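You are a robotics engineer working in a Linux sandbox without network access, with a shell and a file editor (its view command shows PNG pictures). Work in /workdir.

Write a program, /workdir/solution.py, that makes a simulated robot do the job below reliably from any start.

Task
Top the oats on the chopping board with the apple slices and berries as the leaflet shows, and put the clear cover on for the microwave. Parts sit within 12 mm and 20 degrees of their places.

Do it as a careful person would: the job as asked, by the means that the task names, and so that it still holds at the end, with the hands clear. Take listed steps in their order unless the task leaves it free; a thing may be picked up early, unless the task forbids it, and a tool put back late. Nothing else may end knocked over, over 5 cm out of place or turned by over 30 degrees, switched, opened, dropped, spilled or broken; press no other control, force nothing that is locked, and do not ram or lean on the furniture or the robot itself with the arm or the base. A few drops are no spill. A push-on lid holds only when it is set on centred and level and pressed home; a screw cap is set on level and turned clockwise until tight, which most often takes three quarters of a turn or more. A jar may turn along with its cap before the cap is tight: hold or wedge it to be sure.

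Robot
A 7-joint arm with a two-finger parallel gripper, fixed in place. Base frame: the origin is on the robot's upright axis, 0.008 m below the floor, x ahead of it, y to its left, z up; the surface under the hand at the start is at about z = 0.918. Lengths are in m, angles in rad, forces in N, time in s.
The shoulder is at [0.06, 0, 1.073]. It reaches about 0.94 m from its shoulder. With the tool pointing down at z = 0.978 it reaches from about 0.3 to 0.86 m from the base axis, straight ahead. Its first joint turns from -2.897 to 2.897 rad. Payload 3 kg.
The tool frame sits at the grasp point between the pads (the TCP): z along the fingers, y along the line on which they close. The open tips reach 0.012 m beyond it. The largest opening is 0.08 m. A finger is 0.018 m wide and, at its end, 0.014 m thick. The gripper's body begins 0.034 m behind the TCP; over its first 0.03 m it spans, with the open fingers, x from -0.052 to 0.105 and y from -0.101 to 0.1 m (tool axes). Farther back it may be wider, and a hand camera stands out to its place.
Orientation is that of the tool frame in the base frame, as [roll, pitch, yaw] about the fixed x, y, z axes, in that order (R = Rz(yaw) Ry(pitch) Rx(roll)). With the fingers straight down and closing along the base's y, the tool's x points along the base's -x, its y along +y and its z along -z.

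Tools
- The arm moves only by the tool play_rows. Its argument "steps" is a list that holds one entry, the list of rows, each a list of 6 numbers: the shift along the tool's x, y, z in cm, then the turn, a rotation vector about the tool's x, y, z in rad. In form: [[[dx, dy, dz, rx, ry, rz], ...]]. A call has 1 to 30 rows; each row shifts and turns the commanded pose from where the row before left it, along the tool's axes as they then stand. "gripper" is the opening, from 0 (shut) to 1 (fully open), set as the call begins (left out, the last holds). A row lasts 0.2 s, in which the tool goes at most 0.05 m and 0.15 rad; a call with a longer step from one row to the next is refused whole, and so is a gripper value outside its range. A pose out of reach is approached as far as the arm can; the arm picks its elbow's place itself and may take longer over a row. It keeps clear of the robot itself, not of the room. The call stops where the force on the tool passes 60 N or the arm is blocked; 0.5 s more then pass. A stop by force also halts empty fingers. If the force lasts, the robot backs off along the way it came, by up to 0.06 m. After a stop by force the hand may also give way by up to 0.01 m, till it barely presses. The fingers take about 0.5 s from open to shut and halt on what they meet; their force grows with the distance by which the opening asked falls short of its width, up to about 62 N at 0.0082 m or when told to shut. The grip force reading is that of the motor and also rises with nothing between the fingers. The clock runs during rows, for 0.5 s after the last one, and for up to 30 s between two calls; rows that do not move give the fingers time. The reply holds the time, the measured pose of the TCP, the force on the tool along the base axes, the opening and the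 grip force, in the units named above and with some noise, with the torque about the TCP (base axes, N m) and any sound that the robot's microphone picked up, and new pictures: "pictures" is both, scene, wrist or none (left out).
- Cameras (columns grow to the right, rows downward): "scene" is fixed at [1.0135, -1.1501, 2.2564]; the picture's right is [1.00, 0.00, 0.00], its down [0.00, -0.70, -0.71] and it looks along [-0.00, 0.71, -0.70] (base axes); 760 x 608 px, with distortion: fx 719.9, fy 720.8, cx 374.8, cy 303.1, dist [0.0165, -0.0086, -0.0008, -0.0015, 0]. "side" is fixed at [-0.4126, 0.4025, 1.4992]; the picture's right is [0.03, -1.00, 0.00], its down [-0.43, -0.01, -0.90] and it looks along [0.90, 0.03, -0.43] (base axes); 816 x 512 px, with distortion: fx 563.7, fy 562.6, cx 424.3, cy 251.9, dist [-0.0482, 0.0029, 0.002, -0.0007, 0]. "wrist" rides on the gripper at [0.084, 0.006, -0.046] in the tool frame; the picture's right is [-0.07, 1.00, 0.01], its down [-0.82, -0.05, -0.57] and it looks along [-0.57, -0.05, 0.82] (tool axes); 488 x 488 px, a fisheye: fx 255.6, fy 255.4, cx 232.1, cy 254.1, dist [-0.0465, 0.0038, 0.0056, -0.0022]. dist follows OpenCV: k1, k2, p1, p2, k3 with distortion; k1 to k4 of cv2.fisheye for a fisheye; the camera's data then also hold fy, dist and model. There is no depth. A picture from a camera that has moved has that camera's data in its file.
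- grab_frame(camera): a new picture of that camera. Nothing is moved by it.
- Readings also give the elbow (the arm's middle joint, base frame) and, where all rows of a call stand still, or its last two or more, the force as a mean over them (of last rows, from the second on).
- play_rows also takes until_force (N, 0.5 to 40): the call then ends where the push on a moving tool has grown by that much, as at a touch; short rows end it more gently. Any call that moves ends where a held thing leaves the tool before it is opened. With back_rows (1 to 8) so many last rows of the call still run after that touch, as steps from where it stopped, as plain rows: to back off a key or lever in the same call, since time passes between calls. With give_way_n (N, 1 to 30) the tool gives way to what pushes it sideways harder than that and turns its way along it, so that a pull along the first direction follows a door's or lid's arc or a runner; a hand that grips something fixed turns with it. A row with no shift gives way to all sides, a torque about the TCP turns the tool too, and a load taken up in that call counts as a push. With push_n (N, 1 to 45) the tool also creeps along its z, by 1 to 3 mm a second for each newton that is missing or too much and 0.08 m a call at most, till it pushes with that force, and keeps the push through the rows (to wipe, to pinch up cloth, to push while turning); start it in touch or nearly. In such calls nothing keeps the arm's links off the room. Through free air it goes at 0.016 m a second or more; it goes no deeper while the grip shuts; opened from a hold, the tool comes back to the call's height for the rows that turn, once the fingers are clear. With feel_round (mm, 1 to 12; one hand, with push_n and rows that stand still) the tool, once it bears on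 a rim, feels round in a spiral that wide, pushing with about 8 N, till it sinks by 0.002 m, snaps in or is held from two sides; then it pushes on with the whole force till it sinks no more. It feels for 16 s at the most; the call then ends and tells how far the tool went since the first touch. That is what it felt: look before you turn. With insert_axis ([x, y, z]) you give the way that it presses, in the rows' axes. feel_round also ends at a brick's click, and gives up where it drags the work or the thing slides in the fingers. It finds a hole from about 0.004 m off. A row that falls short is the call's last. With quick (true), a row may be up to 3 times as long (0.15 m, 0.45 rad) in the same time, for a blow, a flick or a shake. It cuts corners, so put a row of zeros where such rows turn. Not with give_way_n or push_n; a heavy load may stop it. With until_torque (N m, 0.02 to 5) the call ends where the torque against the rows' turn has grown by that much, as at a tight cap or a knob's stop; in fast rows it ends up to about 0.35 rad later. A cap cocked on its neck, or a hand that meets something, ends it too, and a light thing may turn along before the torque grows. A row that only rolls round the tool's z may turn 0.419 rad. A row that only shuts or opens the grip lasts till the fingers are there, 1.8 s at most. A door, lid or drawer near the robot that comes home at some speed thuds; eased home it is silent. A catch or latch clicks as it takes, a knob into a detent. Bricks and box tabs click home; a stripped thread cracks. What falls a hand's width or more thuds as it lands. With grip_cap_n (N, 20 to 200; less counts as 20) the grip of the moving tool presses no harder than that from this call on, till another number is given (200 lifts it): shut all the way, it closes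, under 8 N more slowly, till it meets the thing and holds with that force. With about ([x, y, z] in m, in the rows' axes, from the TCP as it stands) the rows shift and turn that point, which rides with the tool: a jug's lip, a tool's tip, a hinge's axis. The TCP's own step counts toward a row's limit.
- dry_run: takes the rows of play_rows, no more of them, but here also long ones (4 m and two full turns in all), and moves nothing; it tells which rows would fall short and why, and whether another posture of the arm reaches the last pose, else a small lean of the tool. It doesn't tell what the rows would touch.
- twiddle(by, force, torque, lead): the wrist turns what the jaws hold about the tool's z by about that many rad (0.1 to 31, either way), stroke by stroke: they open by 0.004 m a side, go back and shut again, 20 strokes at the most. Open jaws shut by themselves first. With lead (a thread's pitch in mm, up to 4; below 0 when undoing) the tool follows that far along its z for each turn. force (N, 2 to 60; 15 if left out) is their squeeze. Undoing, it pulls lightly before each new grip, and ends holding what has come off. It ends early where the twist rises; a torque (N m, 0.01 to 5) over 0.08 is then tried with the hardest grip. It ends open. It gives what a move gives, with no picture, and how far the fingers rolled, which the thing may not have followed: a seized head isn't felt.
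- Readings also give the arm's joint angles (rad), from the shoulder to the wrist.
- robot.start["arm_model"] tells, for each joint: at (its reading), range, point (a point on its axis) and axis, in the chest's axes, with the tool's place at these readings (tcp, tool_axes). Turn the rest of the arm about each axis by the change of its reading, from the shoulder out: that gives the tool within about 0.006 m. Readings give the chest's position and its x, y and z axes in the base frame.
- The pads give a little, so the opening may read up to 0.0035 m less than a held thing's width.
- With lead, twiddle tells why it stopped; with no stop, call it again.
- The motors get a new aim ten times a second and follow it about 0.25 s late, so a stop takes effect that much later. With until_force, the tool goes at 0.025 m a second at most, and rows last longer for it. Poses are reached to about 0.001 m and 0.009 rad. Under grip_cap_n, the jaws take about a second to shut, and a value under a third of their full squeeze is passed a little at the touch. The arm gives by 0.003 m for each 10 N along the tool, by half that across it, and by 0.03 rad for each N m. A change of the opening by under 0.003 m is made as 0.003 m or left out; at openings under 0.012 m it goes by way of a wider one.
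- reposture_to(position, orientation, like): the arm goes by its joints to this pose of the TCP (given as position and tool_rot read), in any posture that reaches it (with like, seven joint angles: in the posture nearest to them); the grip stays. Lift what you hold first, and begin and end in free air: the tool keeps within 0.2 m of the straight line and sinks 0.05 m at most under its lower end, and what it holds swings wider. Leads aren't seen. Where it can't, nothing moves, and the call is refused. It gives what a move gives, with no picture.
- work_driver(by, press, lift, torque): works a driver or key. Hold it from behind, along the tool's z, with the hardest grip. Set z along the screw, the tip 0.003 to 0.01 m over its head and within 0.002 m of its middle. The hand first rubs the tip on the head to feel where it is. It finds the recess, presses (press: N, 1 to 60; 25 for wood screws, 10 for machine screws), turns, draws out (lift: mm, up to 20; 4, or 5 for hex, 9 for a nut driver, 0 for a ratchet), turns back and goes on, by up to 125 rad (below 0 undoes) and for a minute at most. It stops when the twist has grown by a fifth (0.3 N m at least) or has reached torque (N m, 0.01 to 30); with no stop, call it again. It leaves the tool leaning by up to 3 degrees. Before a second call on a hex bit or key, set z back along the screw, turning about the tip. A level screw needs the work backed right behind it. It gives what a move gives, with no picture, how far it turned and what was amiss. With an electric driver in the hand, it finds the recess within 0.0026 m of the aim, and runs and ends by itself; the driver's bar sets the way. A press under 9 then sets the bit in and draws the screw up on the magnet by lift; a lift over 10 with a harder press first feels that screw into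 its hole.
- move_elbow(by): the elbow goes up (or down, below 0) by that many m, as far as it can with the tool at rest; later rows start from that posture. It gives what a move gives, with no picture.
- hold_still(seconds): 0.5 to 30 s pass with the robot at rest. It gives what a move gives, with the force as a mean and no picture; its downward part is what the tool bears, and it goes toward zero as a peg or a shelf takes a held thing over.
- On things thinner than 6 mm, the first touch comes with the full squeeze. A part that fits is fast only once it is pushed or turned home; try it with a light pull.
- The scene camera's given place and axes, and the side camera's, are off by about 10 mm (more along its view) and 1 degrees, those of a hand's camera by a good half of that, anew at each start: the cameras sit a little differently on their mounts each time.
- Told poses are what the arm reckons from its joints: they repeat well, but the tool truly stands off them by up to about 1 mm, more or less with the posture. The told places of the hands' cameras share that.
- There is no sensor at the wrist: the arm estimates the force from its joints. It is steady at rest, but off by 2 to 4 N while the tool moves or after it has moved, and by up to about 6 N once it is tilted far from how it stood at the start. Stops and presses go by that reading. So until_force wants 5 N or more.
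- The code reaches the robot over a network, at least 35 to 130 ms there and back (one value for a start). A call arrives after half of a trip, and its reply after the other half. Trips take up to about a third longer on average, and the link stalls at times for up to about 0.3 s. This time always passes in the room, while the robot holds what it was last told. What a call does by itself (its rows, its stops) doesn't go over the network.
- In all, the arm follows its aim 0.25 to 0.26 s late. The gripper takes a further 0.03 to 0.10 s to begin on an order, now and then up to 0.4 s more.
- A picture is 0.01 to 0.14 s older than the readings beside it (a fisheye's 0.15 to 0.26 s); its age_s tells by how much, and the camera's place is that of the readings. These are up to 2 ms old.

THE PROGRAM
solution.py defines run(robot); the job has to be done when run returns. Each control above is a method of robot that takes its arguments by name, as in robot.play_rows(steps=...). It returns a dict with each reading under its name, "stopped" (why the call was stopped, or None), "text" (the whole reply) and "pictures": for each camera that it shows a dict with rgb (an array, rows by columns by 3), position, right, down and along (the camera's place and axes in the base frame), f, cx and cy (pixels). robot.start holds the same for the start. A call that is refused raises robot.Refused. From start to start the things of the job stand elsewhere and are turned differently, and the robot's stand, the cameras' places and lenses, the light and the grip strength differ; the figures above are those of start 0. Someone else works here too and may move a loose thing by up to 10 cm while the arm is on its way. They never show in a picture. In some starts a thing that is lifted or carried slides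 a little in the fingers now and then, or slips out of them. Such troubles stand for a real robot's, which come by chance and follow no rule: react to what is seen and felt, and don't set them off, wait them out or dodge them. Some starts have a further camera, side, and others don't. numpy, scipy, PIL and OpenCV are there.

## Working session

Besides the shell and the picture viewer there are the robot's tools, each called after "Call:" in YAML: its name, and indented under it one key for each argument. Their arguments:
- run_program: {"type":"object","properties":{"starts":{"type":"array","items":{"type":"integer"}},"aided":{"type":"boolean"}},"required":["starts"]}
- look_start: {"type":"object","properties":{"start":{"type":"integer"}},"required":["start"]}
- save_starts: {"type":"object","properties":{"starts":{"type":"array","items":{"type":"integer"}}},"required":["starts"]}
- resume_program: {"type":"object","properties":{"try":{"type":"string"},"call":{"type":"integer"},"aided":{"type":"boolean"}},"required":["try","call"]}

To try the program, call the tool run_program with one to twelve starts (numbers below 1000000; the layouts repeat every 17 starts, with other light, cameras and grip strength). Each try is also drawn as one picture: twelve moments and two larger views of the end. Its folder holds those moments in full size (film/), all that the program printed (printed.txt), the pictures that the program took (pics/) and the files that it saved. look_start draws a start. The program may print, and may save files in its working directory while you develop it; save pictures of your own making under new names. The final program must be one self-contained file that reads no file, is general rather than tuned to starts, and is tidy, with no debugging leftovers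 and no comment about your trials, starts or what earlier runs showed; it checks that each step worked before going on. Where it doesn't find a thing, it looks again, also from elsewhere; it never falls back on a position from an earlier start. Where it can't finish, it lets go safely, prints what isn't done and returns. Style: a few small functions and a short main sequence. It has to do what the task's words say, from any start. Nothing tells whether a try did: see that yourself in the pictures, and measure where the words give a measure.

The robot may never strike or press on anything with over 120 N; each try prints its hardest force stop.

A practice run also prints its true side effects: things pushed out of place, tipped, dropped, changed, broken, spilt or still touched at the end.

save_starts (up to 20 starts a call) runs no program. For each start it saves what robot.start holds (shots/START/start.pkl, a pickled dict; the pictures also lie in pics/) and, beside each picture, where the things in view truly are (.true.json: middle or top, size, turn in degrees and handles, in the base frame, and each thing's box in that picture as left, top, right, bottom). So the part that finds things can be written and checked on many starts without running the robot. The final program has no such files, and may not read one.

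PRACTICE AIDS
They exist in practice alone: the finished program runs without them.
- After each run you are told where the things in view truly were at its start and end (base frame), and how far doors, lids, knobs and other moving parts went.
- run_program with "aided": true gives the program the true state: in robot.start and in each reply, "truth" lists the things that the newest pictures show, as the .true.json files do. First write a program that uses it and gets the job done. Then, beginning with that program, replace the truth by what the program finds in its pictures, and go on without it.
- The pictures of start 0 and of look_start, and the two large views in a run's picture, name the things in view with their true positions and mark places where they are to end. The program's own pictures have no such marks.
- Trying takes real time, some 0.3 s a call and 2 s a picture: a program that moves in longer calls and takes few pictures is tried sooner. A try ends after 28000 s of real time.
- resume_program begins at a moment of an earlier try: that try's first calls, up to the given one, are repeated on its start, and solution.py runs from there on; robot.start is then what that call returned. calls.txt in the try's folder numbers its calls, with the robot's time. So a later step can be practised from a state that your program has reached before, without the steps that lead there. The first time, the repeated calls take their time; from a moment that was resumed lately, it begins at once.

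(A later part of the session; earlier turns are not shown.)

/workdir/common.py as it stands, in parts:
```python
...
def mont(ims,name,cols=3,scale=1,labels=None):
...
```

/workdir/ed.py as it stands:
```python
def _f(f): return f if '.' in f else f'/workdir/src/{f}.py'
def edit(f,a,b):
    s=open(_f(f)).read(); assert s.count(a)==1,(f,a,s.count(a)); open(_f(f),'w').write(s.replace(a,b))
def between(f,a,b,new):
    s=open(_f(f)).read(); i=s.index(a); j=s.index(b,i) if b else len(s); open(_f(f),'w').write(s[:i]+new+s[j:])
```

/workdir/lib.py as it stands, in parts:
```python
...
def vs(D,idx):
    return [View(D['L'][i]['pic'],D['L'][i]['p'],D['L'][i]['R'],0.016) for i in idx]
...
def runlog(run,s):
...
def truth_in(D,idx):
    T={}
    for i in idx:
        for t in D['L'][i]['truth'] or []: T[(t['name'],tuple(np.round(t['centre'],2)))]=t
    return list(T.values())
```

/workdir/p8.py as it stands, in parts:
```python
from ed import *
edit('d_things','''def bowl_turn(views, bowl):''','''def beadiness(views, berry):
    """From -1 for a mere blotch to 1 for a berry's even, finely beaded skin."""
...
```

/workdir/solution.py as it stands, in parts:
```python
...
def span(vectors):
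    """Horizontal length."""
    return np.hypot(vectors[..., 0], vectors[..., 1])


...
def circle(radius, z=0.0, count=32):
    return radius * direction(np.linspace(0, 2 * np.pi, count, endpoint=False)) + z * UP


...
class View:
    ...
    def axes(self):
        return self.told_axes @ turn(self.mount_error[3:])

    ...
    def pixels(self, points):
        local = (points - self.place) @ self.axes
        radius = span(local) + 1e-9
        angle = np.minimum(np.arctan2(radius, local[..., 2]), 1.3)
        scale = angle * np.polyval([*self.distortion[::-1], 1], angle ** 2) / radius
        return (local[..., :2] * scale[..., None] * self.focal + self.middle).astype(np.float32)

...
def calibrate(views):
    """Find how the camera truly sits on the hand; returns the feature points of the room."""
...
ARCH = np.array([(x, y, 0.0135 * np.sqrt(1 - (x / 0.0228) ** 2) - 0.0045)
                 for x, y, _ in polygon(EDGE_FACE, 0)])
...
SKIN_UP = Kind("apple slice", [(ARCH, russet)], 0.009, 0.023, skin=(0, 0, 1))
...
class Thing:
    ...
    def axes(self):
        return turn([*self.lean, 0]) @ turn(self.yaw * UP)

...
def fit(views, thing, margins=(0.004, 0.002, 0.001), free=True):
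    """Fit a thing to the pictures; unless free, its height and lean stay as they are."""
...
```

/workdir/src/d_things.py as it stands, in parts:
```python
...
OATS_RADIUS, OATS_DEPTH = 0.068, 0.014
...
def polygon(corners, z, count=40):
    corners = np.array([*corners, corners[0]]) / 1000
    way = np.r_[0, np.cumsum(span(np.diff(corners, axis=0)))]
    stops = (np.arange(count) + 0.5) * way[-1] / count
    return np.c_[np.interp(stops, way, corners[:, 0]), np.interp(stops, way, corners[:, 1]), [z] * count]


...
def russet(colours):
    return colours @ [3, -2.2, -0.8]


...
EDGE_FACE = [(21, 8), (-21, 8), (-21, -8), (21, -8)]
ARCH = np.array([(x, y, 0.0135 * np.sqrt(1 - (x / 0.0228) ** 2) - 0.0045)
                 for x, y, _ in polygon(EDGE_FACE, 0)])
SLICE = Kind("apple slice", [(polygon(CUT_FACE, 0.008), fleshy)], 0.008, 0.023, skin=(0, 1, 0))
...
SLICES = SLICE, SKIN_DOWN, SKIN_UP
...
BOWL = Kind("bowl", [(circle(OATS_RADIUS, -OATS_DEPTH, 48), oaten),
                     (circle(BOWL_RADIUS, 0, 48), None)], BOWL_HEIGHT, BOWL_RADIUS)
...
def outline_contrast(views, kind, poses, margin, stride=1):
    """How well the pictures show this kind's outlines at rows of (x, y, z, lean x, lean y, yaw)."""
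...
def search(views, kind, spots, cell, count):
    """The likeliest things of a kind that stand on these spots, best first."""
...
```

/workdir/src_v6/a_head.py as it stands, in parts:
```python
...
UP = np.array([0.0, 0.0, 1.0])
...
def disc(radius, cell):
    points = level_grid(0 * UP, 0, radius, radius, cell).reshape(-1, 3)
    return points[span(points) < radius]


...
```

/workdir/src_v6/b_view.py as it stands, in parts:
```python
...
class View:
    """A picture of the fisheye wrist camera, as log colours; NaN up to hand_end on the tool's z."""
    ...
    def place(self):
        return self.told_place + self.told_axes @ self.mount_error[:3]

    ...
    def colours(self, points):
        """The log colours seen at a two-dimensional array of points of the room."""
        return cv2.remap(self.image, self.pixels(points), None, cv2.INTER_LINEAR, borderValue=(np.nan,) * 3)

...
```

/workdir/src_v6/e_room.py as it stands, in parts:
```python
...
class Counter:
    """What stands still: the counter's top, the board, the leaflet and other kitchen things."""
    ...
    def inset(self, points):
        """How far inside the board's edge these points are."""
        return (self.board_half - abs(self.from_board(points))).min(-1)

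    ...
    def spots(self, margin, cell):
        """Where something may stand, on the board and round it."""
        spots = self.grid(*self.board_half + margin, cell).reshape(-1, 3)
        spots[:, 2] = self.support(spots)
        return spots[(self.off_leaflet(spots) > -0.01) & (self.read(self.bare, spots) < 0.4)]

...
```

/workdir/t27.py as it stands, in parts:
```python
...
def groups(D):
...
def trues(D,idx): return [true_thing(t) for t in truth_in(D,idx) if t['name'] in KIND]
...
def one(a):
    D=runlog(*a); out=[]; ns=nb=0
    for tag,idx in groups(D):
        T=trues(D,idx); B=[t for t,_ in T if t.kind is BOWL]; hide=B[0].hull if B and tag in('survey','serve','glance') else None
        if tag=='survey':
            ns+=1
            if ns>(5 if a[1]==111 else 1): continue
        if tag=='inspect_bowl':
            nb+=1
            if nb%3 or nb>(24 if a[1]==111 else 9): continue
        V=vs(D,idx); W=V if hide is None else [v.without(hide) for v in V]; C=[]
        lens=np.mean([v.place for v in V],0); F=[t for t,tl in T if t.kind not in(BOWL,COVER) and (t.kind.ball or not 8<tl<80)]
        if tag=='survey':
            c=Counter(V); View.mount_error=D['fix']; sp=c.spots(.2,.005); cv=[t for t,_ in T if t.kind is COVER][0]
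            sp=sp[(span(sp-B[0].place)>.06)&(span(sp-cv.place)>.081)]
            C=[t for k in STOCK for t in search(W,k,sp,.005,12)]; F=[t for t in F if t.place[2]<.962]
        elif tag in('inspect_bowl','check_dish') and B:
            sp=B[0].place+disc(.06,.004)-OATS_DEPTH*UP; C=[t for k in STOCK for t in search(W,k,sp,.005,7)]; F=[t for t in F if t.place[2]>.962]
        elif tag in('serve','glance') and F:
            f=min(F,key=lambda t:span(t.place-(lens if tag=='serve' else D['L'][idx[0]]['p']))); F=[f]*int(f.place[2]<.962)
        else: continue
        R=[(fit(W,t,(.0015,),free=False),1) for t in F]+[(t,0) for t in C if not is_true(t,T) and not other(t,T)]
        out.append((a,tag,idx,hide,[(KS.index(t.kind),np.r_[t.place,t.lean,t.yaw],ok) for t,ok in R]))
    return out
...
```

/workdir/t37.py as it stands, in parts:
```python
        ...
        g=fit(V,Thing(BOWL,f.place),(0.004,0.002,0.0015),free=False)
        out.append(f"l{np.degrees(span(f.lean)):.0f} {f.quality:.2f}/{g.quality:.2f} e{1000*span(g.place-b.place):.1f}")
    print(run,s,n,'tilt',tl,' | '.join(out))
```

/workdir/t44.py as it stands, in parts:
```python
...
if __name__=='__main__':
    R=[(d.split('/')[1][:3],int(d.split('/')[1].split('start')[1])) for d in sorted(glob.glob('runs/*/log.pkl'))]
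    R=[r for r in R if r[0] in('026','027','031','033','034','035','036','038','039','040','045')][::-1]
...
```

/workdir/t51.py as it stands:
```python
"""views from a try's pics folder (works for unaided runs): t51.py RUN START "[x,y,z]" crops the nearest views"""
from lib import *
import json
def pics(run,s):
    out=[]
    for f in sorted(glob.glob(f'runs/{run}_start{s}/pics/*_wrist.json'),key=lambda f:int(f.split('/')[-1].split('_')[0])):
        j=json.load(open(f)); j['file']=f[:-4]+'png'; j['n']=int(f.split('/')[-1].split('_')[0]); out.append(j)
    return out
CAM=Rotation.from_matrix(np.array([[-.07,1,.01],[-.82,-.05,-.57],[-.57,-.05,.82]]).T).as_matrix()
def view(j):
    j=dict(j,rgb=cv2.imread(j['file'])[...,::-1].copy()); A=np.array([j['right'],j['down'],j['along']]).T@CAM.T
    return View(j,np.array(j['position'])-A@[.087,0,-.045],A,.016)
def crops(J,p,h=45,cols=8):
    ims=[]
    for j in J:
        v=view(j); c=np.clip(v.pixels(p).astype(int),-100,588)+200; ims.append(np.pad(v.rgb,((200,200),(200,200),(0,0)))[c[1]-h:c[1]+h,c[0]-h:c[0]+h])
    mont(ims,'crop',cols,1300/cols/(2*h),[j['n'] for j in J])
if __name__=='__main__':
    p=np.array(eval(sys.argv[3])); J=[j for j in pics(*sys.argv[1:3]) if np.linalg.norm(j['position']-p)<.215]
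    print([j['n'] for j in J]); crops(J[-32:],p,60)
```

Call:
run_program:
  starts: [3008,111,203,208,2005,309,202,314]
  aided: true

```text
start 3008: the program ran to its end; ended at 189 s after 87 calls; force stops 0; side effects: none; picture: runs/048_start3008/film.png
truly, at the start (base frame, m): oat bowl middle [0.477, 0.229, 0.946], turned -154.0 degrees; apple slice middle [0.417, 0.363, 0.928], turned 38.0 degrees; blackberry middle [0.596, 0.457, 0.932], turned -81.0 degrees; apple slice middle [0.597, 0.52, 0.914], turned 94.0 degrees; blackberry middle [0.526, 0.439, 0.932], turned 28.0 degrees; apple slice middle [0.758, 0.334, 0.915], turned -132.0 degrees; blackberry middle [0.533, 0.592, 0.917], turned 122.0 degrees; raspberry middle [0.62, 0.401, 0.931], turned -82.0 degrees; microwave cover middle [0.358, 0.496, 0.953], turned -83.0 degrees; apple middle [0.204, 0.657, 0.939], turned -164.0 degrees; chopping board middle [0.48, 0.459, 0.913], turned -48.0 degrees
truly, at the end (base frame, m): oat bowl middle [0.477, 0.229, 0.946], turned -154.0 degrees; apple slice middle [0.417, 0.363, 0.928], turned 38.0 degrees; blackberry middle [0.596, 0.457, 0.932], turned -81.0 degrees; apple slice middle [0.597, 0.52, 0.914], turned 94.0 degrees; blackberry middle [0.526, 0.439, 0.932], turned 28.0 degrees; apple slice middle [0.758, 0.334, 0.915], turned -132.0 degrees; blackberry middle [0.533, 0.592, 0.917], turned 122.0 degrees; raspberry middle [0.62, 0.401, 0.931], turned -82.0 degrees; microwave cover middle [0.358, 0.496, 0.953], turned -83.0 degrees; spoon middle [0.747, 0.516, 0.914], turned -142.0 degrees; quarter-cup measure middle [0.828, 0.286, 0.917], turned 6.0 degrees; chopping board middle [0.48, 0.459, 0.913], turned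 -48.0 degrees; small plastic cup middle [0.82, 0.208, 0.924], turned -136.0 degrees; breakfast bowl middle [0.9, 0.445, 0.939], turned -114.0 degrees; leaflet middle [0.576, 0.741, 1.04], turned -48.0 degrees; half-cup measure middle [0.924, 0.154, 0.922], turned 129.0 degrees

start 111: the program ran to its end; ended at 274 s after 109 calls; force stops 0; side effects: none; picture: runs/048_start111/film.png
truly, at the start (base frame, m): oat bowl middle [0.493, 0.544, 0.966], turned -47.0 degrees; apple slice middle [0.45, 0.425, 0.94], turned -20.0 degrees; blackberry middle [0.62, 0.502, 0.943], turned 130.0 degrees; apple slice middle [0.654, 0.545, 0.94], turned -47.0 degrees; blackberry middle [0.427, 0.657, 0.943], turned -31.0 degrees; apple slice middle [0.497, 0.363, 0.94], turned -69.0 degrees; blackberry middle [0.586, 0.487, 0.943], turned -34.0 degrees; raspberry middle [0.586, 0.579, 0.943], turned 167.0 degrees; microwave cover middle [0.285, 0.615, 0.965], turned -46.0 degrees; apple middle [0.187, 0.731, 0.95], turned -71.0 degrees
truly, at the end (base frame, m): oat bowl middle [0.493, 0.544, 0.966], turned -47.0 degrees; apple slice middle [0.45, 0.425, 0.94], turned -20.0 degrees; blackberry middle [0.62, 0.502, 0.943], turned 130.0 degrees; apple slice middle [0.654, 0.545, 0.94], turned -47.0 degrees; blackberry middle [0.427, 0.657, 0.943], turned -31.0 degrees; apple slice middle [0.497, 0.363, 0.94], turned -69.0 degrees; blackberry middle [0.586, 0.487, 0.943], turned -34.0 degrees; raspberry middle [0.586, 0.579, 0.943], turned 167.0 degrees; microwave cover middle [0.285, 0.615, 0.965], turned -46.0 degrees; chopping board middle [0.462, 0.556, 0.925], turned -42.0 degrees; spoon middle [0.742, 0.656, 0.926], turned -127.0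 degrees; quarter-cup measure middle [0.847, 0.447, 0.929], turned 31.0 degrees; breakfast bowl middle [0.874, 0.599, 0.951], turned -115.0 degrees; leaflet middle [0.539, 0.856, 1.056], turned -42.0 degrees; small plastic cup middle [0.819, 0.337, 0.936], turned -137.0 degrees; sifter lid middle [0.97, 0.463, 0.967], turned 173.0 degrees
truly, parts that move: kitchen scale tare button slides from 0 (shut) to 2 (open) mm: -0 at the start, -0 to -0 on the way, -0 at the end

start 203: the program ran to its end; ended at 203 s after 92 calls; force stops 0; side effects: none; picture: runs/048_start203/film.png
truly, at the start (base frame, m): oat bowl middle [0.478, 0.23, 0.946], turned -153.0 degrees; apple slice middle [0.417, 0.363, 0.928], turned 38.0 degrees; blackberry middle [0.596, 0.457, 0.932], turned -81.0 degrees; apple slice middle [0.597, 0.52, 0.914], turned 94.0 degrees; blackberry middle [0.526, 0.439, 0.932], turned 28.0 degrees; apple slice middle [0.755, 0.334, 0.915], turned -134.0 degrees; blackberry middle [0.533, 0.592, 0.917], turned 122.0 degrees; raspberry middle [0.62, 0.401, 0.931], turned -82.0 degrees; microwave cover middle [0.358, 0.496, 0.953], turned -83.0 degrees; chopping board middle [0.48, 0.459, 0.913], turned -48.0 degrees
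truly, at the end (base frame, m): oat bowl middle [0.478, 0.23, 0.946], turned -153.0 degrees; apple slice middle [0.417, 0.363, 0.928], turned 38.0 degrees; blackberry middle [0.596, 0.457, 0.932], turned -81.0 degrees; apple slice middle [0.597, 0.52, 0.914], turned 94.0 degrees; blackberry middle [0.526, 0.439, 0.932], turned 28.0 degrees; apple slice middle [0.755, 0.334, 0.915], turned -134.0 degrees; blackberry middle [0.533, 0.592, 0.917], turned 122.0 degrees; raspberry middle [0.62, 0.401, 0.931], turned -82.0 degrees; microwave cover middle [0.358, 0.496, 0.953], turned -83.0 degrees; spoon middle [0.747, 0.516, 0.914], turned -142.0 degrees; quarter-cup measure middle [0.828, 0.286, 0.917], turned 6.0 degrees; chopping board middle [0.48, 0.459, 0.913], turned -48.0 degrees; small plastic cup middle [0.82, 0.208, 0.924], turned -136.0 degrees; breakfast bowl middle [0.9, 0.445, 0.939], turned -114.0 degrees; leaflet middle [0.576, 0.741, 1.04], turned -48.0 degrees; half-cup measure middle [0.924, 0.154, 0.922], turned 129.0 degrees

start 208: the program ran to its end; ended at 342 s after 185 calls; force stops 0; side effects: none; picture: runs/048_start208/film.png
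truly, at the start (base frame, m): oat bowl middle [0.51, 0.396, 0.967], turned -34.0 degrees; apple slice middle [0.535, 0.188, 0.942], turned 4.0 degrees; blackberry middle [0.614, 0.214, 0.945], turned -84.0 degrees; apple slice middle [0.387, 0.383, 0.942], turned -72.0 degrees; blackberry middle [0.407, 0.287, 0.931], turned -119.0 degrees; apple slice middle [0.673, 0.309, 0.942], turned 59.0 degrees; blackberry middle [0.544, 0.212, 0.945], turned 16.0 degrees; raspberry middle [0.679, 0.22, 0.944], turned 78.0 degrees; microwave cover middle [0.375, 0.53, 0.967], turned -155.0 degrees; apple middle [0.243, 0.622, 0.953], turned -142.0 degrees; pot holder middle [0.176, 0.785, 0.923], its own corners [[0.035, 0.811, 0.924], [0.133, 0.651, 0.923], [0.31, 0.76, 0.923], [0.212, 0.919, 0.924]], 100% lying open
truly, at the end (base frame, m): oat bowl middle [0.51, 0.396, 0.967], turned -34.0 degrees; apple slice middle [0.513, 0.271, 0.943], turned -46.0 degrees; blackberry middle [0.614, 0.214, 0.945], turned -84.0 degrees; apple slice middle [0.387, 0.383, 0.942], turned -72.0 degrees; blackberry middle [0.407, 0.287, 0.931], turned -119.0 degrees; apple slice middle [0.66, 0.106, 0.929], turned 93.0 degrees; blackberry middle [0.544, 0.212, 0.945], turned 16.0 degrees; raspberry middle [0.679, 0.22, 0.944], turned 78.0 degrees; microwave cover middle [0.375, 0.53, 0.967], turned -155.0 degrees; blue-rimmed ramekin middle [0.777, -0.012, 0.951], turned -122.0 degrees; small plastic cup middle [0.832, 0.125, 0.938], turned -115.0 degrees; quarter-cup measure middle [0.842, 0.209, 0.931], turned 2.0 degrees; half-cup measure middle [0.922, 0.115, 0.936], turned 75.0 degrees; eggshell middle [0.976, 0.013, 0.933], turned -105.0 degrees; spoon middle [0.823, 0.401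, 0.928], turned -107.0 degrees; chopping board middle [0.505, 0.404, 0.927], turned -52.0 degrees
truly, parts that move: kitchen scale tare button slides from 0 (shut) to 2 (open) mm: -0 at the start, -0 to -0 on the way, -0 at the end

start 2005: the program ran to its end; ended at 204 s after 87 calls; force stops 0; side effects: none; picture: runs/048_start2005/film.png
truly, at the start (base frame, m): oat bowl middle [0.479, 0.231, 0.946], turned -155.0 degrees; apple slice middle [0.417, 0.363, 0.928], turned 38.0 degrees; blackberry middle [0.596, 0.458, 0.932], turned -81.0 degrees; apple slice middle [0.597, 0.52, 0.914], turned 94.0 degrees; blackberry middle [0.526, 0.44, 0.932], turned 28.0 degrees; apple slice middle [0.752, 0.333, 0.915], turned -132.0 degrees; blackberry middle [0.532, 0.592, 0.917], turned 122.0 degrees; raspberry middle [0.62, 0.401, 0.931], turned -82.0 degrees; microwave cover middle [0.358, 0.496, 0.953], turned -83.0 degrees; chopping board middle [0.479, 0.459, 0.913], turned -48.0 degrees; apple middle [0.203, 0.657, 0.939], turned -164.0 degrees
truly, at the end (base frame, m): oat bowl middle [0.479, 0.231, 0.946], turned -155.0 degrees; apple slice middle [0.417, 0.363, 0.928], turned 38.0 degrees; blackberry middle [0.596, 0.458, 0.932], turned -81.0 degrees; apple slice middle [0.597, 0.52, 0.914], turned 94.0 degrees; blackberry middle [0.526, 0.44, 0.932], turned 28.0 degrees; apple slice middle [0.752, 0.333, 0.915], turned -132.0 degrees; blackberry middle [0.532, 0.592, 0.917], turned 122.0 degrees; raspberry middle [0.62, 0.401, 0.931], turned -82.0 degrees; microwave cover middle [0.358, 0.496, 0.953], turned -83.0 degrees; spoon middle [0.747, 0.517, 0.914], turned -142.0 degrees; quarter-cup measure middle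 [0.828, 0.286, 0.917], turned 6.0 degrees; chopping board middle [0.479, 0.459, 0.913], turned -48.0 degrees; small plastic cup middle [0.819, 0.208, 0.924], turned -136.0 degrees; breakfast bowl middle [0.899, 0.445, 0.939], turned -114.0 degrees; leaflet middle [0.576, 0.741, 1.04], turned -48.0 degrees; half-cup measure middle [0.924, 0.155, 0.922], turned 129.0 degrees

start 309: the program ran to its end; ended at 305 s after 156 calls; force stops 0; side effects: none; picture: runs/048_start309/film.png
truly, at the start (base frame, m): oat bowl middle [0.489, 0.322, 0.947], turned -50.0 degrees; apple slice middle [0.76, 0.314, 0.921], turned -87.0 degrees; blackberry middle [0.557, 0.391, 0.924], turned 112.0 degrees; apple slice middle [0.55, 0.569, 0.921], turned -13.0 degrees; blackberry middle [0.692, 0.326, 0.924], turned -16.0 degrees; apple slice middle [0.663, 0.462, 0.921], turned 162.0 degrees; blackberry middle [0.714, 0.364, 0.924], turned 122.0 degrees; raspberry middle [0.668, 0.35, 0.924], turned 89.0 degrees; microwave cover middle [0.41, 0.546, 0.946], turned -166.0 degrees; chopping board middle [0.537, 0.435, 0.907], turned -50.0 degrees; apple middle [0.295, 0.655, 0.933], turned -175.0 degrees
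truly, at the end (base frame, m): oat bowl middle [0.489, 0.322, 0.947], turned -50.0 degrees; apple slice middle [0.76, 0.314, 0.921], turned -87.0 degrees; blackberry middle [0.557, 0.391, 0.924], turned 112.0 degrees; apple slice middle [0.55, 0.569, 0.921], turned -13.0 degrees; blackberry middle [0.692, 0.326, 0.924], turned -16.0 degrees; apple slice middle [0.533, 0.148, 0.91], turned 46.0 degrees; blackberry middle [0.714, 0.364, 0.924], turned 122.0 degrees; raspberry middle [0.668, 0.35, 0.924], turned 89.0 degrees; microwave cover middle [0.41, 0.546, 0.946], turned -166.0 degrees; small plastic cup middle [0.839, 0.166, 0.919], turned 177.0 degrees; chopping board middle [0.537, 0.435, 0.907], turned -50.0 degrees; quarter-cup measure middle [0.867, 0.247, 0.912], turned -7.0 degrees; blue-rimmed ramekin middle [0.894, 0.029, 0.931], turned -156.0 degrees; half-cup measure middle [0.963, 0.177, 0.917], turned 34.0 degrees; spoon middle [0.83, 0.457, 0.908], turned -98.0 degrees
truly, parts that move: kitchen scale tare button slides from 0 (shut) to 2 (open) mm: -0 at the start, -0 to -0 on the way, -0 at the end

start 202: the program ran to its end; ended at 295 s after 137 calls; force stops 0; side effects: none; picture: runs/048_start202/film.png
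truly, at the start (base frame, m): oat bowl middle [0.494, 0.453, 0.96], turned -39.0 degrees; apple slice middle [0.382, 0.396, 0.929], turned 26.0 degrees; blackberry middle [0.632, 0.423, 0.937], turned -135.0 degrees; apple slice middle [0.619, 0.256, 0.934], turned -121.0 degrees; blackberry middle [0.54, 0.241, 0.922], turned -13.0 degrees; apple slice middle [0.584, 0.302, 0.934], turned 92.0 degrees; blackberry middle [0.702, 0.381, 0.937], turned -7.0 degrees; raspberry middle [0.656, 0.538, 0.922], turned -103.0 degrees; microwave cover middle [0.335, 0.588, 0.959], turned 2.0 degrees; apple middle [0.202, 0.639, 0.944], turned -129.0 degrees
truly, at the end (base frame, m): oat bowl middle [0.494, 0.453, 0.96], turned -39.0 degrees; apple slice middle [0.382, 0.396, 0.929], turned 26.0 degrees; blackberry middle [0.632, 0.423, 0.937], turned -135.0 degrees; apple slice middle [0.655, 0.328, 0.935], turned 0.0 degrees; blackberry middle [0.54, 0.241, 0.922], turned -13.0 degrees; apple slice middle [0.584, 0.302, 0.934], turned 92.0 degrees; blackberry middle [0.702, 0.381, 0.937], turned -7.0 degrees; raspberry middle [0.656, 0.538, 0.922], turned -103.0 degrees; microwave cover middle [0.335, 0.588, 0.959], turned 2.0 degrees; chopping board middle [0.491, 0.474, 0.919], turned -39.0 degrees; spoon middle [0.75, 0.548, 0.92], turned -82.0 degrees; quarter-cup measure middle [0.839, 0.352, 0.923], turned 36.0 degrees; breakfast bowl middle [0.878, 0.516, 0.945], turned -108.0 degrees; leaflet middle [0.517, 0.758, 1.044], turned -36.0 degrees; small plastic cup middle [0.852, 0.262, 0.93], turned -104.0 degrees; half-cup measure middle [0.961, 0.259, 0.928], turned 52.0 degrees
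truly, parts that move: kitchen scale tare button slides from 0 (shut) to 2 (open) mm: -0 at the start, -0 to -0 on the way, -0 at the end
Looking again the apple slice is not where it was seen

start 314: the program ran to its end; ended at 268 s after 143 calls; force stops 0; side effects: none; picture: runs/048_start314/film.png
truly, at the start (base frame, m): oat bowl middle [0.45, 0.432, 0.959], turned -45.0 degrees; apple slice middle [0.433, 0.28, 0.928], turned -137.0 degrees; blackberry middle [0.659, 0.378, 0.937], turned -74.0 degrees; apple slice middle [0.582, 0.222, 0.934], turned -35.0 degrees; blackberry middle [0.581, 0.357, 0.937], turned 72.0 degrees; apple slice middle [0.589, 0.469, 0.934], turned 155.0 degrees; blackberry middle [0.386, 0.347, 0.937], turned 109.0 degrees; raspberry middle [0.644, 0.315, 0.936], turned -123.0 degrees; microwave cover middle [0.311, 0.542, 0.959], turned -137.0 degrees; apple middle [0.167, 0.613, 0.944], turned -150.0 degrees; chopping board middle [0.45, 0.443, 0.918], turned -40.0 degrees; pot holder middle [0.053, 0.752, 0.914], its own corners [[-0.091, 0.749, 0.915], [0.037, 0.612, 0.914], [0.19, 0.753, 0.914], [0.062, 0.891, 0.915]], 100% lying open
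truly, at the end (base frame, m): oat bowl middle [0.45, 0.432, 0.959], turned -45.0 degrees; apple slice middle [0.433, 0.28, 0.928], turned -137.0 degrees; blackberry middle [0.659, 0.378, 0.937], turned -74.0 degrees; apple slice middle [0.559, 0.243, 0.935], turned -45.0 degrees; blackberry middle [0.582, 0.358, 0.937], turned 72.0 degrees; apple slice middle [0.589, 0.469, 0.934], turned 155.0 degrees; blackberry middle [0.386, 0.347, 0.937], turned 109.0 degrees; raspberry middle [0.645, 0.315, 0.936], turned -123.0 degrees; microwave cover middle [0.311, 0.542, 0.959], turned -137.0 degrees; chopping board middle [0.45, 0.443, 0.918], turned -40.0 degrees; small plastic cup middle [0.79, 0.243, 0.929], turned -172.0 degrees; quarter-cup measure middle [0.81, 0.332, 0.922], turned 1.0 degrees; blue-rimmed ramekin middle [0.779, 0.115, 0.942], turned -92.0 degrees; spoon middle [0.734, 0.533, 0.919], turned -122.0 degrees; half-cup measure middle [0.915, 0.24, 0.927], turned 86.0 degrees; breakfast bowl middle [0.856, 0.493, 0.945], turned -91.0 degrees
```

```bash
cd /workdir && export OMP_NUM_THREADS=1 OPENBLAS_NUM_THREADS=1; cp final_v2.py.txt solution.py; grep -B1 "Looking again" runs/048_start202/log.txt | cut -c1-160; cat > t53.py <<'E'
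"""cases with skin-up slices: (name, tag, views, fix, true things, spots)"""
from t27 import *
import t51,os
def cases():
    for a in (('048',208),('048',309),('048',202),('048',314),('037',116),('048',111),('048',203)):
        D=runlog(*a); G=groups(D); last=[i for t,i in G if t=='survey'][0 if a[0]=='037' else -1]
        for tag,idx in G:
            if idx[0]<last[0] or tag=='glance' or (tag=='survey' and idx!=last): continue
            T=[Thing(SKIN_UP,np.array(t['centre']),np.radians(t['yaw'])) for t in truth_in(D,idx) if t['name']=='apple slice' and 80<(t.get('tilt') or 0)<100 and a[1]!=203]
            V=vs(D,idx); lens=np.mean([v.place for v in V],0)
            if a[1]==116: T=[t for t in T if span(t.place-[.266,.338,0])<.02]
            if tag!='survey':
                T=[t for t in T if span(t.place-lens)<.05]
                if not T: continue
            yield a[1],tag,V,T
    J=t51.pics('047',3008); T=[Thing(SKIN_UP,np.array([.607,.374,.9295]),.1)]; V=[t51.view(j) for j in J if j['n']>835]; calibrate(V)
    yield 3008,'survey',V,T
    for ns in ((513,516,522),(320,326,331),(201,206,211)): yield 3008,'close',[t51.view(j) for j in J if j['n'] in ns],T
if __name__=='__main__':
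    ims=[];lab=[]
    for n,tag,V,T in cases():
        for t in T:
            f=fit(V,t,(.002,.0015),free=False); print(n,tag[:3],f'{f.quality:.2f}',((f.place-t.place)*1000).round(1),end=' | ')
            if tag!='survey' and lab.count(n)<6:
              for v in V:
                c=v.pixels(t.place).astype(int); im=cv2.resize(np.pad(v.rgb,((99,99),(99,99),(0,0)))[c[1]+49:c[1]+149,c[0]+49:c[0]+149],None,fx=2.1,fy=2.1)
                for p in v.pixels(f.place+ARCH@f.axes.T): cv2.circle(im,tuple(((p-c+50.5)*2.1).astype(int)),1,(0,255,255),-1)
                ims.append(im); lab.append(n)
    mont(ims,'crop',6,1,lab)
E
python3 t53.py
```

```text
  m27 apple(skin) [0.848  0.3593 0.9272] y221 l0 q0.68 err[193.   31.3  -7.8] tilt90Looking again the apple slice is not where it was seen
208 sur 0.59 [ 0.2 -0.9 -0. ] | 208 sur 0.63 [1.1 0.2 0. ] | 208 ser 0.73 [ 0.3 -0.6 -0. ] | 208 ser 0.70 [-0.2 -0.3 -0. ] | 208 ser 0.75 [ 0.2 -0.6 -0. ] | 208 ser 0.78 [0.1 0.5 0. ] | 208 ser 0.72 [0.1 0.3 0. ] | 208 ser 0.74 [0.1 0.2 0. ] | 309 sur 0.69 [ 1.1 -0.3 -0. ] | 309 ser 0.87 [1.1 0.3 0. ] | 309 ser 0.82 [ 1.5  0.5 -0. ] | 309 ser 0.86 [ 1.4  0.5 -0. ] | 202 sur 0.66 [-0.8 -1.7  0. ] | 202 ser 0.82 [ 0.1 -1.6  0. ] | 202 ser 0.84 [ 0.  -1.6  0. ] | 202 ser 0.82 [ 0.1 -1.6  0. ] | 314 sur 0.24 [-3.4  3.8  0. ] | 314 ser 0.44 [-1.1  1.   0. ] | 314 ser 0.62 [-1.   1.2  0. ] | 314 ser 0.54 [-1.   1.2 -0. ] | 116 sur 0.75 [-2.3  0.4  0. ] | 116 ser 0.85 [-0.5  0.5  0. ] | 3008 sur 0.47 [0.  0.6 0. ] | 3008 clo 0.59 [-0.7  0.   0. ] | 3008 clo 0.46 [ 0.7 -1.   0. ] | 3008 clo 0.70 [2.7 0.8 0. ] | 
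```

View /workdir/v/crop.png

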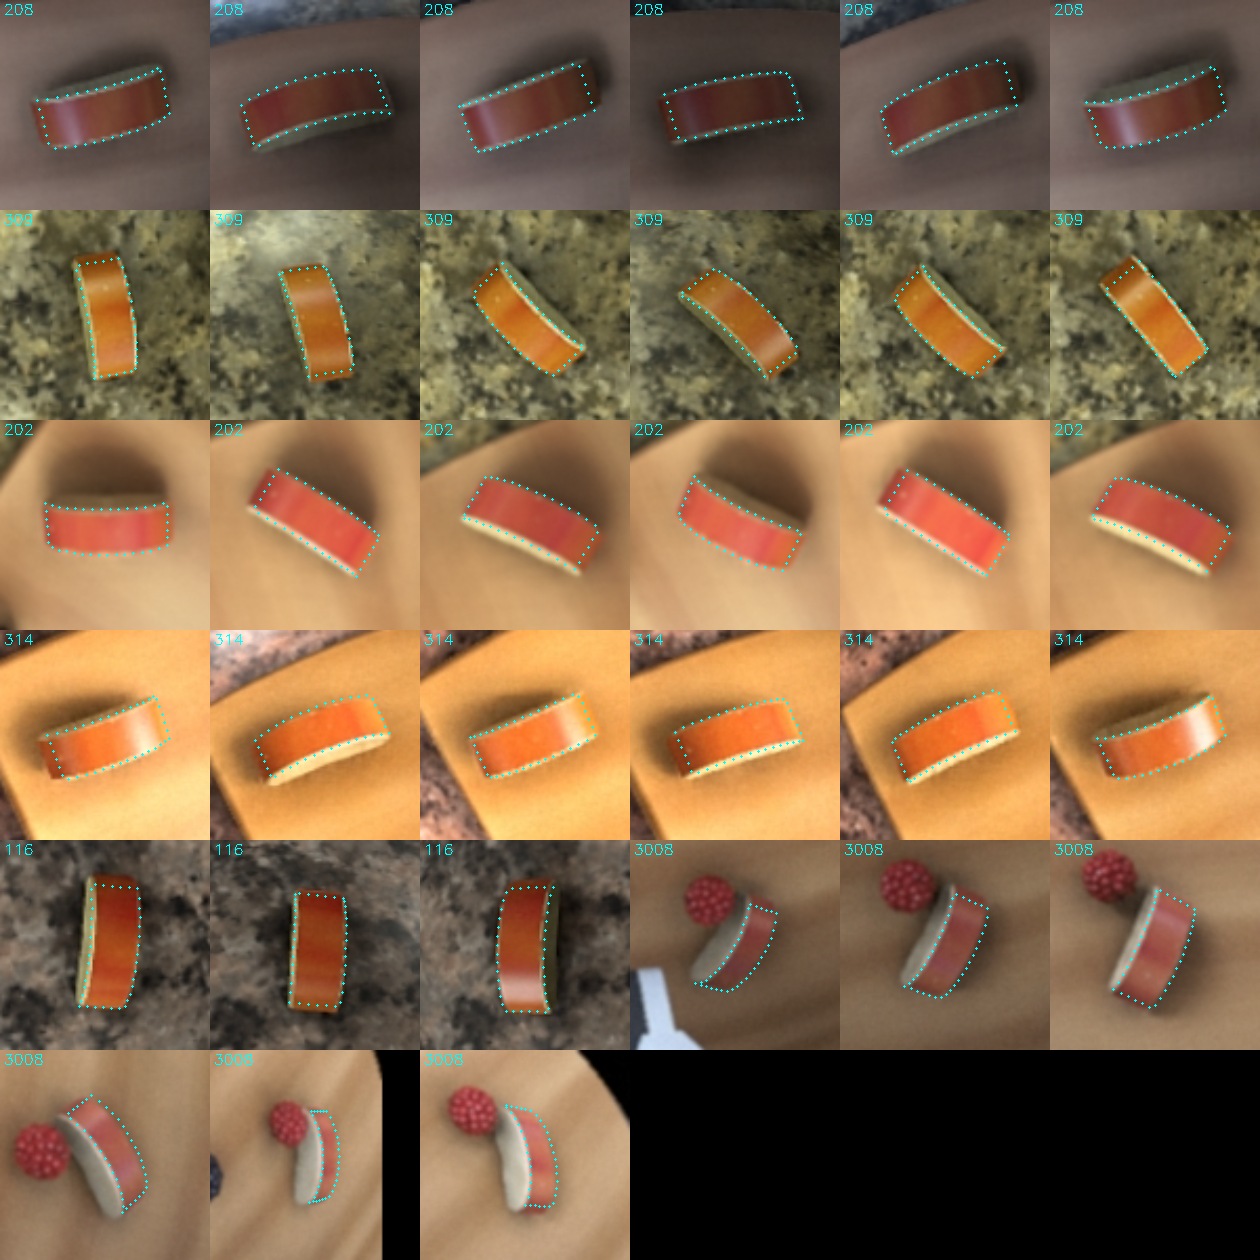

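```bash
cd /workdir && export OMP_NUM_THREADS=1 OPENBLAS_NUM_THREADS=1; cat > t54.py <<'E'
from t53 import *
import collections
TINTS=[(3,-.8),(6,-1.6),(5,0),(5,1),(8,0),(8,1.5),(7,3),(12,2)]
def arch(h): return np.array([(x,y,.0135*np.sqrt(1-(x/.0228)**2)-.0045) for x,y,_ in polygon([(h,8),(-h,8),(-h,-8),(h,-8)],0)])
def job(h):
    R=collections.defaultdict(lambda:collections.defaultdict(list))
    for n,tag,V,T in cases():
        if tag=='survey': fix=View.mount_error; c=Counter(V); sp=c.spots(.2,.005); View.mount_error=fix
        for a,b in TINTS:
            SKIN_UP.outlines=[(arch(h),lambda c:c@[a,-a-b,b])]; r=R[a,b]
            if tag=='survey':
                L=search(V,SKIN_UP,sp,.005,4)
                for l in L: l.quality+=.5*min(c.inset(l.place),0)
                r['st']+=[max([l.quality for l in L if span(l.place-t.place)<.008]+[0]) for t in T]
                r['sf'].append(max([l.quality for l in L if all(span(l.place-t.place)>.03 for t in T)]+[0]))
            else:
                f=fit(V,T[0],(.002,.0015),free=False); r['ct'].append(f.quality); r['e'].append(span(f.place-T[0].place)*10)
    f=lambda v:' '.join(f'{x*100:2.0f}' for x in v)
    return '\n'.join(f"{h} {str(k):10s} true {f(r['st'])} false {f(r['sf'])} | close {f(np.percentile(r['ct'],[0,10,50]))} err {f(np.percentile(r['e'],[50,100]))}" for k,r in R.items())
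with Pool(2) as p: print(*p.map(job,[21,22.3]),sep='\n')
E
timeout 570 python3 t54.py
```

```text
21 (3, -0.8)  true 60 59 67 66  0 75 48 false 28 34 43 42 40 41 36 49 | close 44 53 74 err  1  3
21 (6, -1.6)  true 81 79 86 86  0 87 69 false 42 45 58 59 56 56 51 68 | close 55 69 89 err  1  3
21 (5, 0)     true 75 70 76 82  0 83 65 false 39 43 57 59 54 51 50 63 | close 50 65 86 err  1  3
21 (5, 1)     true 74 65 67 82  0 80 66 false 40 45 56 60 54 51 52 62 | close 52 67 82 err  1  3
21 (8, 0)     true 86 80 87 91  0 89 76 false 48 55 65 61 61 60 61 73 | close 56 77 92 err  1  3
21 (8, 1.5)   true 85 77 82 91  0 88 78 false 50 57 67 67 61 59 62 73 | close 56 77 90 err  1  3
21 (7, 3)     true 80 67 63 89  0 80 76 false 49 53 66 67 59 59 61 69 | close 60 68 84 err  1  3
21 (12, 2)    true 91 83 89 96  0 92 83 false 55 64 73 70 65 68 69 78 | close 57 80 94 err  1  3
22.3 (3, -0.8)  true 64 68 73 66  0 79 50 false 29 34 40 44 41 39 36 51 | close 47 57 84 err  1  2
22.3 (6, -1.6)  true 84 89 90 85  0 91 71 false 43 47 55 58 54 55 51 69 | close 65 73 96 err  1  2
22.3 (5, 0)     true 78 80 82 81  0 86 69 false 39 45 54 58 51 51 51 63 | close 59 68 93 err  1  2
22.3 (5, 1)     true 76 75 74 81  0 82 70 false 40 45 54 59 50 51 53 62 | close 55 68 89 err  1  2
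22.3 (8, 0)     true 88 91 91 90  0 92 79 false 50 56 61 65 58 62 60 75 | close 66 78 97 err  1  2
22.3 (8, 1.5)   true 87 88 88 90  0 90 80 false 49 56 62 66 56 62 60 74 | close 62 80 97 err  1  2
22.3 (7, 3)     true 81 78 68 87  0 82 79 false 46 54 62 65 55 62 60 68 | close 57 68 89 err  1  2
22.3 (12, 2)    true 91 93 93 94  0 93 85 false 57 63 70 69 60 71 65 81 | close 65 85 98 err  1  2
```

```bash
cd /workdir && export OMP_NUM_THREADS=1 OPENBLAS_NUM_THREADS=1; cp -r src src_v7; cat > p10.py <<'E'
from ed import *
edit('d_things','[3, -2.2, -0.8]','[6.5, -5, -1.5]')
edit('d_things','''for x, y, _ in polygon(EDGE_FACE, 0)])''','''for x, y, _ in polygon([(22.3, 8), (-22.3, 8), (-22.3, -8), (22.3, -8)], 0)])''')
E
python3 p10.py; cat > t55.py <<'E'
from t53 import *
for n,tag,V,T in cases():
    if n==314 and tag=='survey':
        t=T[0]; fix=View.mount_error; c=Counter(V); sp=c.spots(.2,.005); print(np.sort(span(sp-t.place))[:3],fit(V,t,(.0025,),free=False).quality,[(l.place.round(3),round(l.quality,2)) for l in search(V,SKIN_UP,sp,.005,8)]); ims=[];lab=[]
        print([(SLICES.index(l.kind),l.place.round(3),round(l.quality,2)) for l in search(V,SLICE,sp,.005,7)])
        for v in V:
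            s=(v.place-t.place)[2]/np.linalg.norm(v.place-t.place); p=v.pixels(t.place).astype(int)
            if s>.48 and np.isfinite(v.colours(t.place[None,None])).all(): ims.append(np.pad(v.rgb,((99,99),(99,99),(0,0)))[p[1]+59:p[1]+139,p[0]+59:p[0]+139]); lab.append(f'{s:.2f} q{outline_contrast([v],SKIN_UP,np.r_[t.place,0,0,t.yaw][None],.0025)[0]:.2f}')
        mont(ims,'crop',6,2.5,lab); break
E
python3 t55.py
```

```text
[0.002 0.003 0.005] 0.39594171533816547 [(array([0.145, 0.609, 0.919]), np.float64(0.64)), (array([0.167, 0.596, 0.919]), np.float64(0.53)), (array([0.136, 0.628, 0.919]), np.float64(0.44)), (array([0.639, 0.306, 0.933]), np.float64(0.41)), (array([0.57 , 0.235, 0.933]), np.float64(0.41)), (array([0.185, 0.659, 0.919]), np.float64(0.37)), (array([0.173, 0.737, 0.919]), np.float64(0.36)), (array([0.548, 0.211, 0.933]), np.float64(0.32))]
[(0, array([0.589, 0.471, 0.932]), np.float64(0.95)), (0, array([0.433, 0.28 , 0.927]), np.float64(0.84)), (2, array([0.145, 0.609, 0.919]), np.float64(0.64)), (0, array([0.702, 0.462, 0.918]), np.float64(0.51)), (1, array([0.825, 0.334, 0.918]), np.float64(0.51)), (0, array([0.099, 0.711, 0.918]), np.float64(0.42)), (0, array([0.095, 0.674, 0.918]), np.float64(0.39)), (0, array([0.161, 0.679, 0.918]), np.float64(0.37))]
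```

View /workdir/v/crop.png

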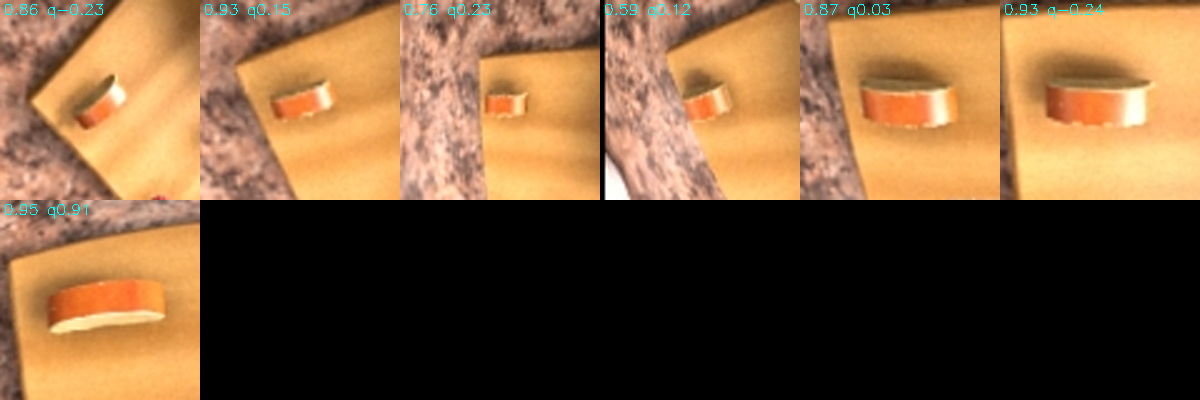

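```bash
cd /workdir && export OMP_NUM_THREADS=1 OPENBLAS_NUM_THREADS=1; cat > t56.py <<'E'
"""best false skin-up score in logged close-ups"""
from t27 import *
import collections
def one(a):
    D=runlog(*a); out=[]
    for tag,idx in groups(D):
        if tag in('survey','glance'): continue
        T=trues(D,idx); B=[t for t,_ in T if t.kind is BOWL]; V=vs(D,idx); lens=np.mean([v.place for v in V],0)
        if tag in('inspect_bowl','check_dish') and B: sp=B[0].place+disc(.06,.004)-OATS_DEPTH*UP
        elif tag=='serve':
            f=min([t for t,_ in T],key=lambda t:span(t.place-lens)); sp=f.place-f.kind.height*UP+disc(.025,.004); tag=f.kind.name
        else:
            A=[t for t in truth_in(D,idx) if t['name']=='apple']
            if not A: continue
            sp=np.array(A[0]['centre'])-.032*UP+disc(.07,.004); tag='apple'
        out.append((tag,search(V,SKIN_UP,sp,.005,2)[0].quality,a[1]))
    return out
R=[(d.split('/')[1][:3],int(d.split('/')[1].split('start')[1])) for d in sorted(glob.glob('runs/*/log.pkl'))]
with Pool(2) as p: O=sum(p.map(one,[r for r in R if r[0] in('033','039','040','046')],1),[])
for t in {o[0] for o in O}: v=sorted([(round(float(o[1]),2),o[2]) for o in O if o[0]==t]); print(t,len(v),v[len(v)//2][0],v[-5:])
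E
timeout 570 python3 t56.py
```

```text
apple 72 0.56 [(0.76, 1002), (0.78, 309), (0.79, 207), (0.8, 316), (0.85, 215)]
raspberry 43 0.33 [(0.38, 1008), (0.39, 2104), (0.43, 311), (0.45, 1007), (0.53, 2101)]
check_dish 43 0.15 [(0.26, 315), (0.27, 1011), (0.27, 2106), (0.28, 2107), (0.41, 1002)]
cover 2 0.0 [(0.0, 202), (0.0, 2105)]
blackberry 131 0.12 [(0.3, 314), (0.3, 2107), (0.32, 205), (0.32, 2109), (0.35, 2101)]
inspect_bowl 436 0.22 [(0.49, 2106), (0.5, 309), (0.5, 2106), (0.53, 2104), (0.53, 2106)]
apple slice 187 0.15 [(0.3, 311), (0.31, 2101), (0.32, 316), (0.32, 2101), (0.37, 310)]
```

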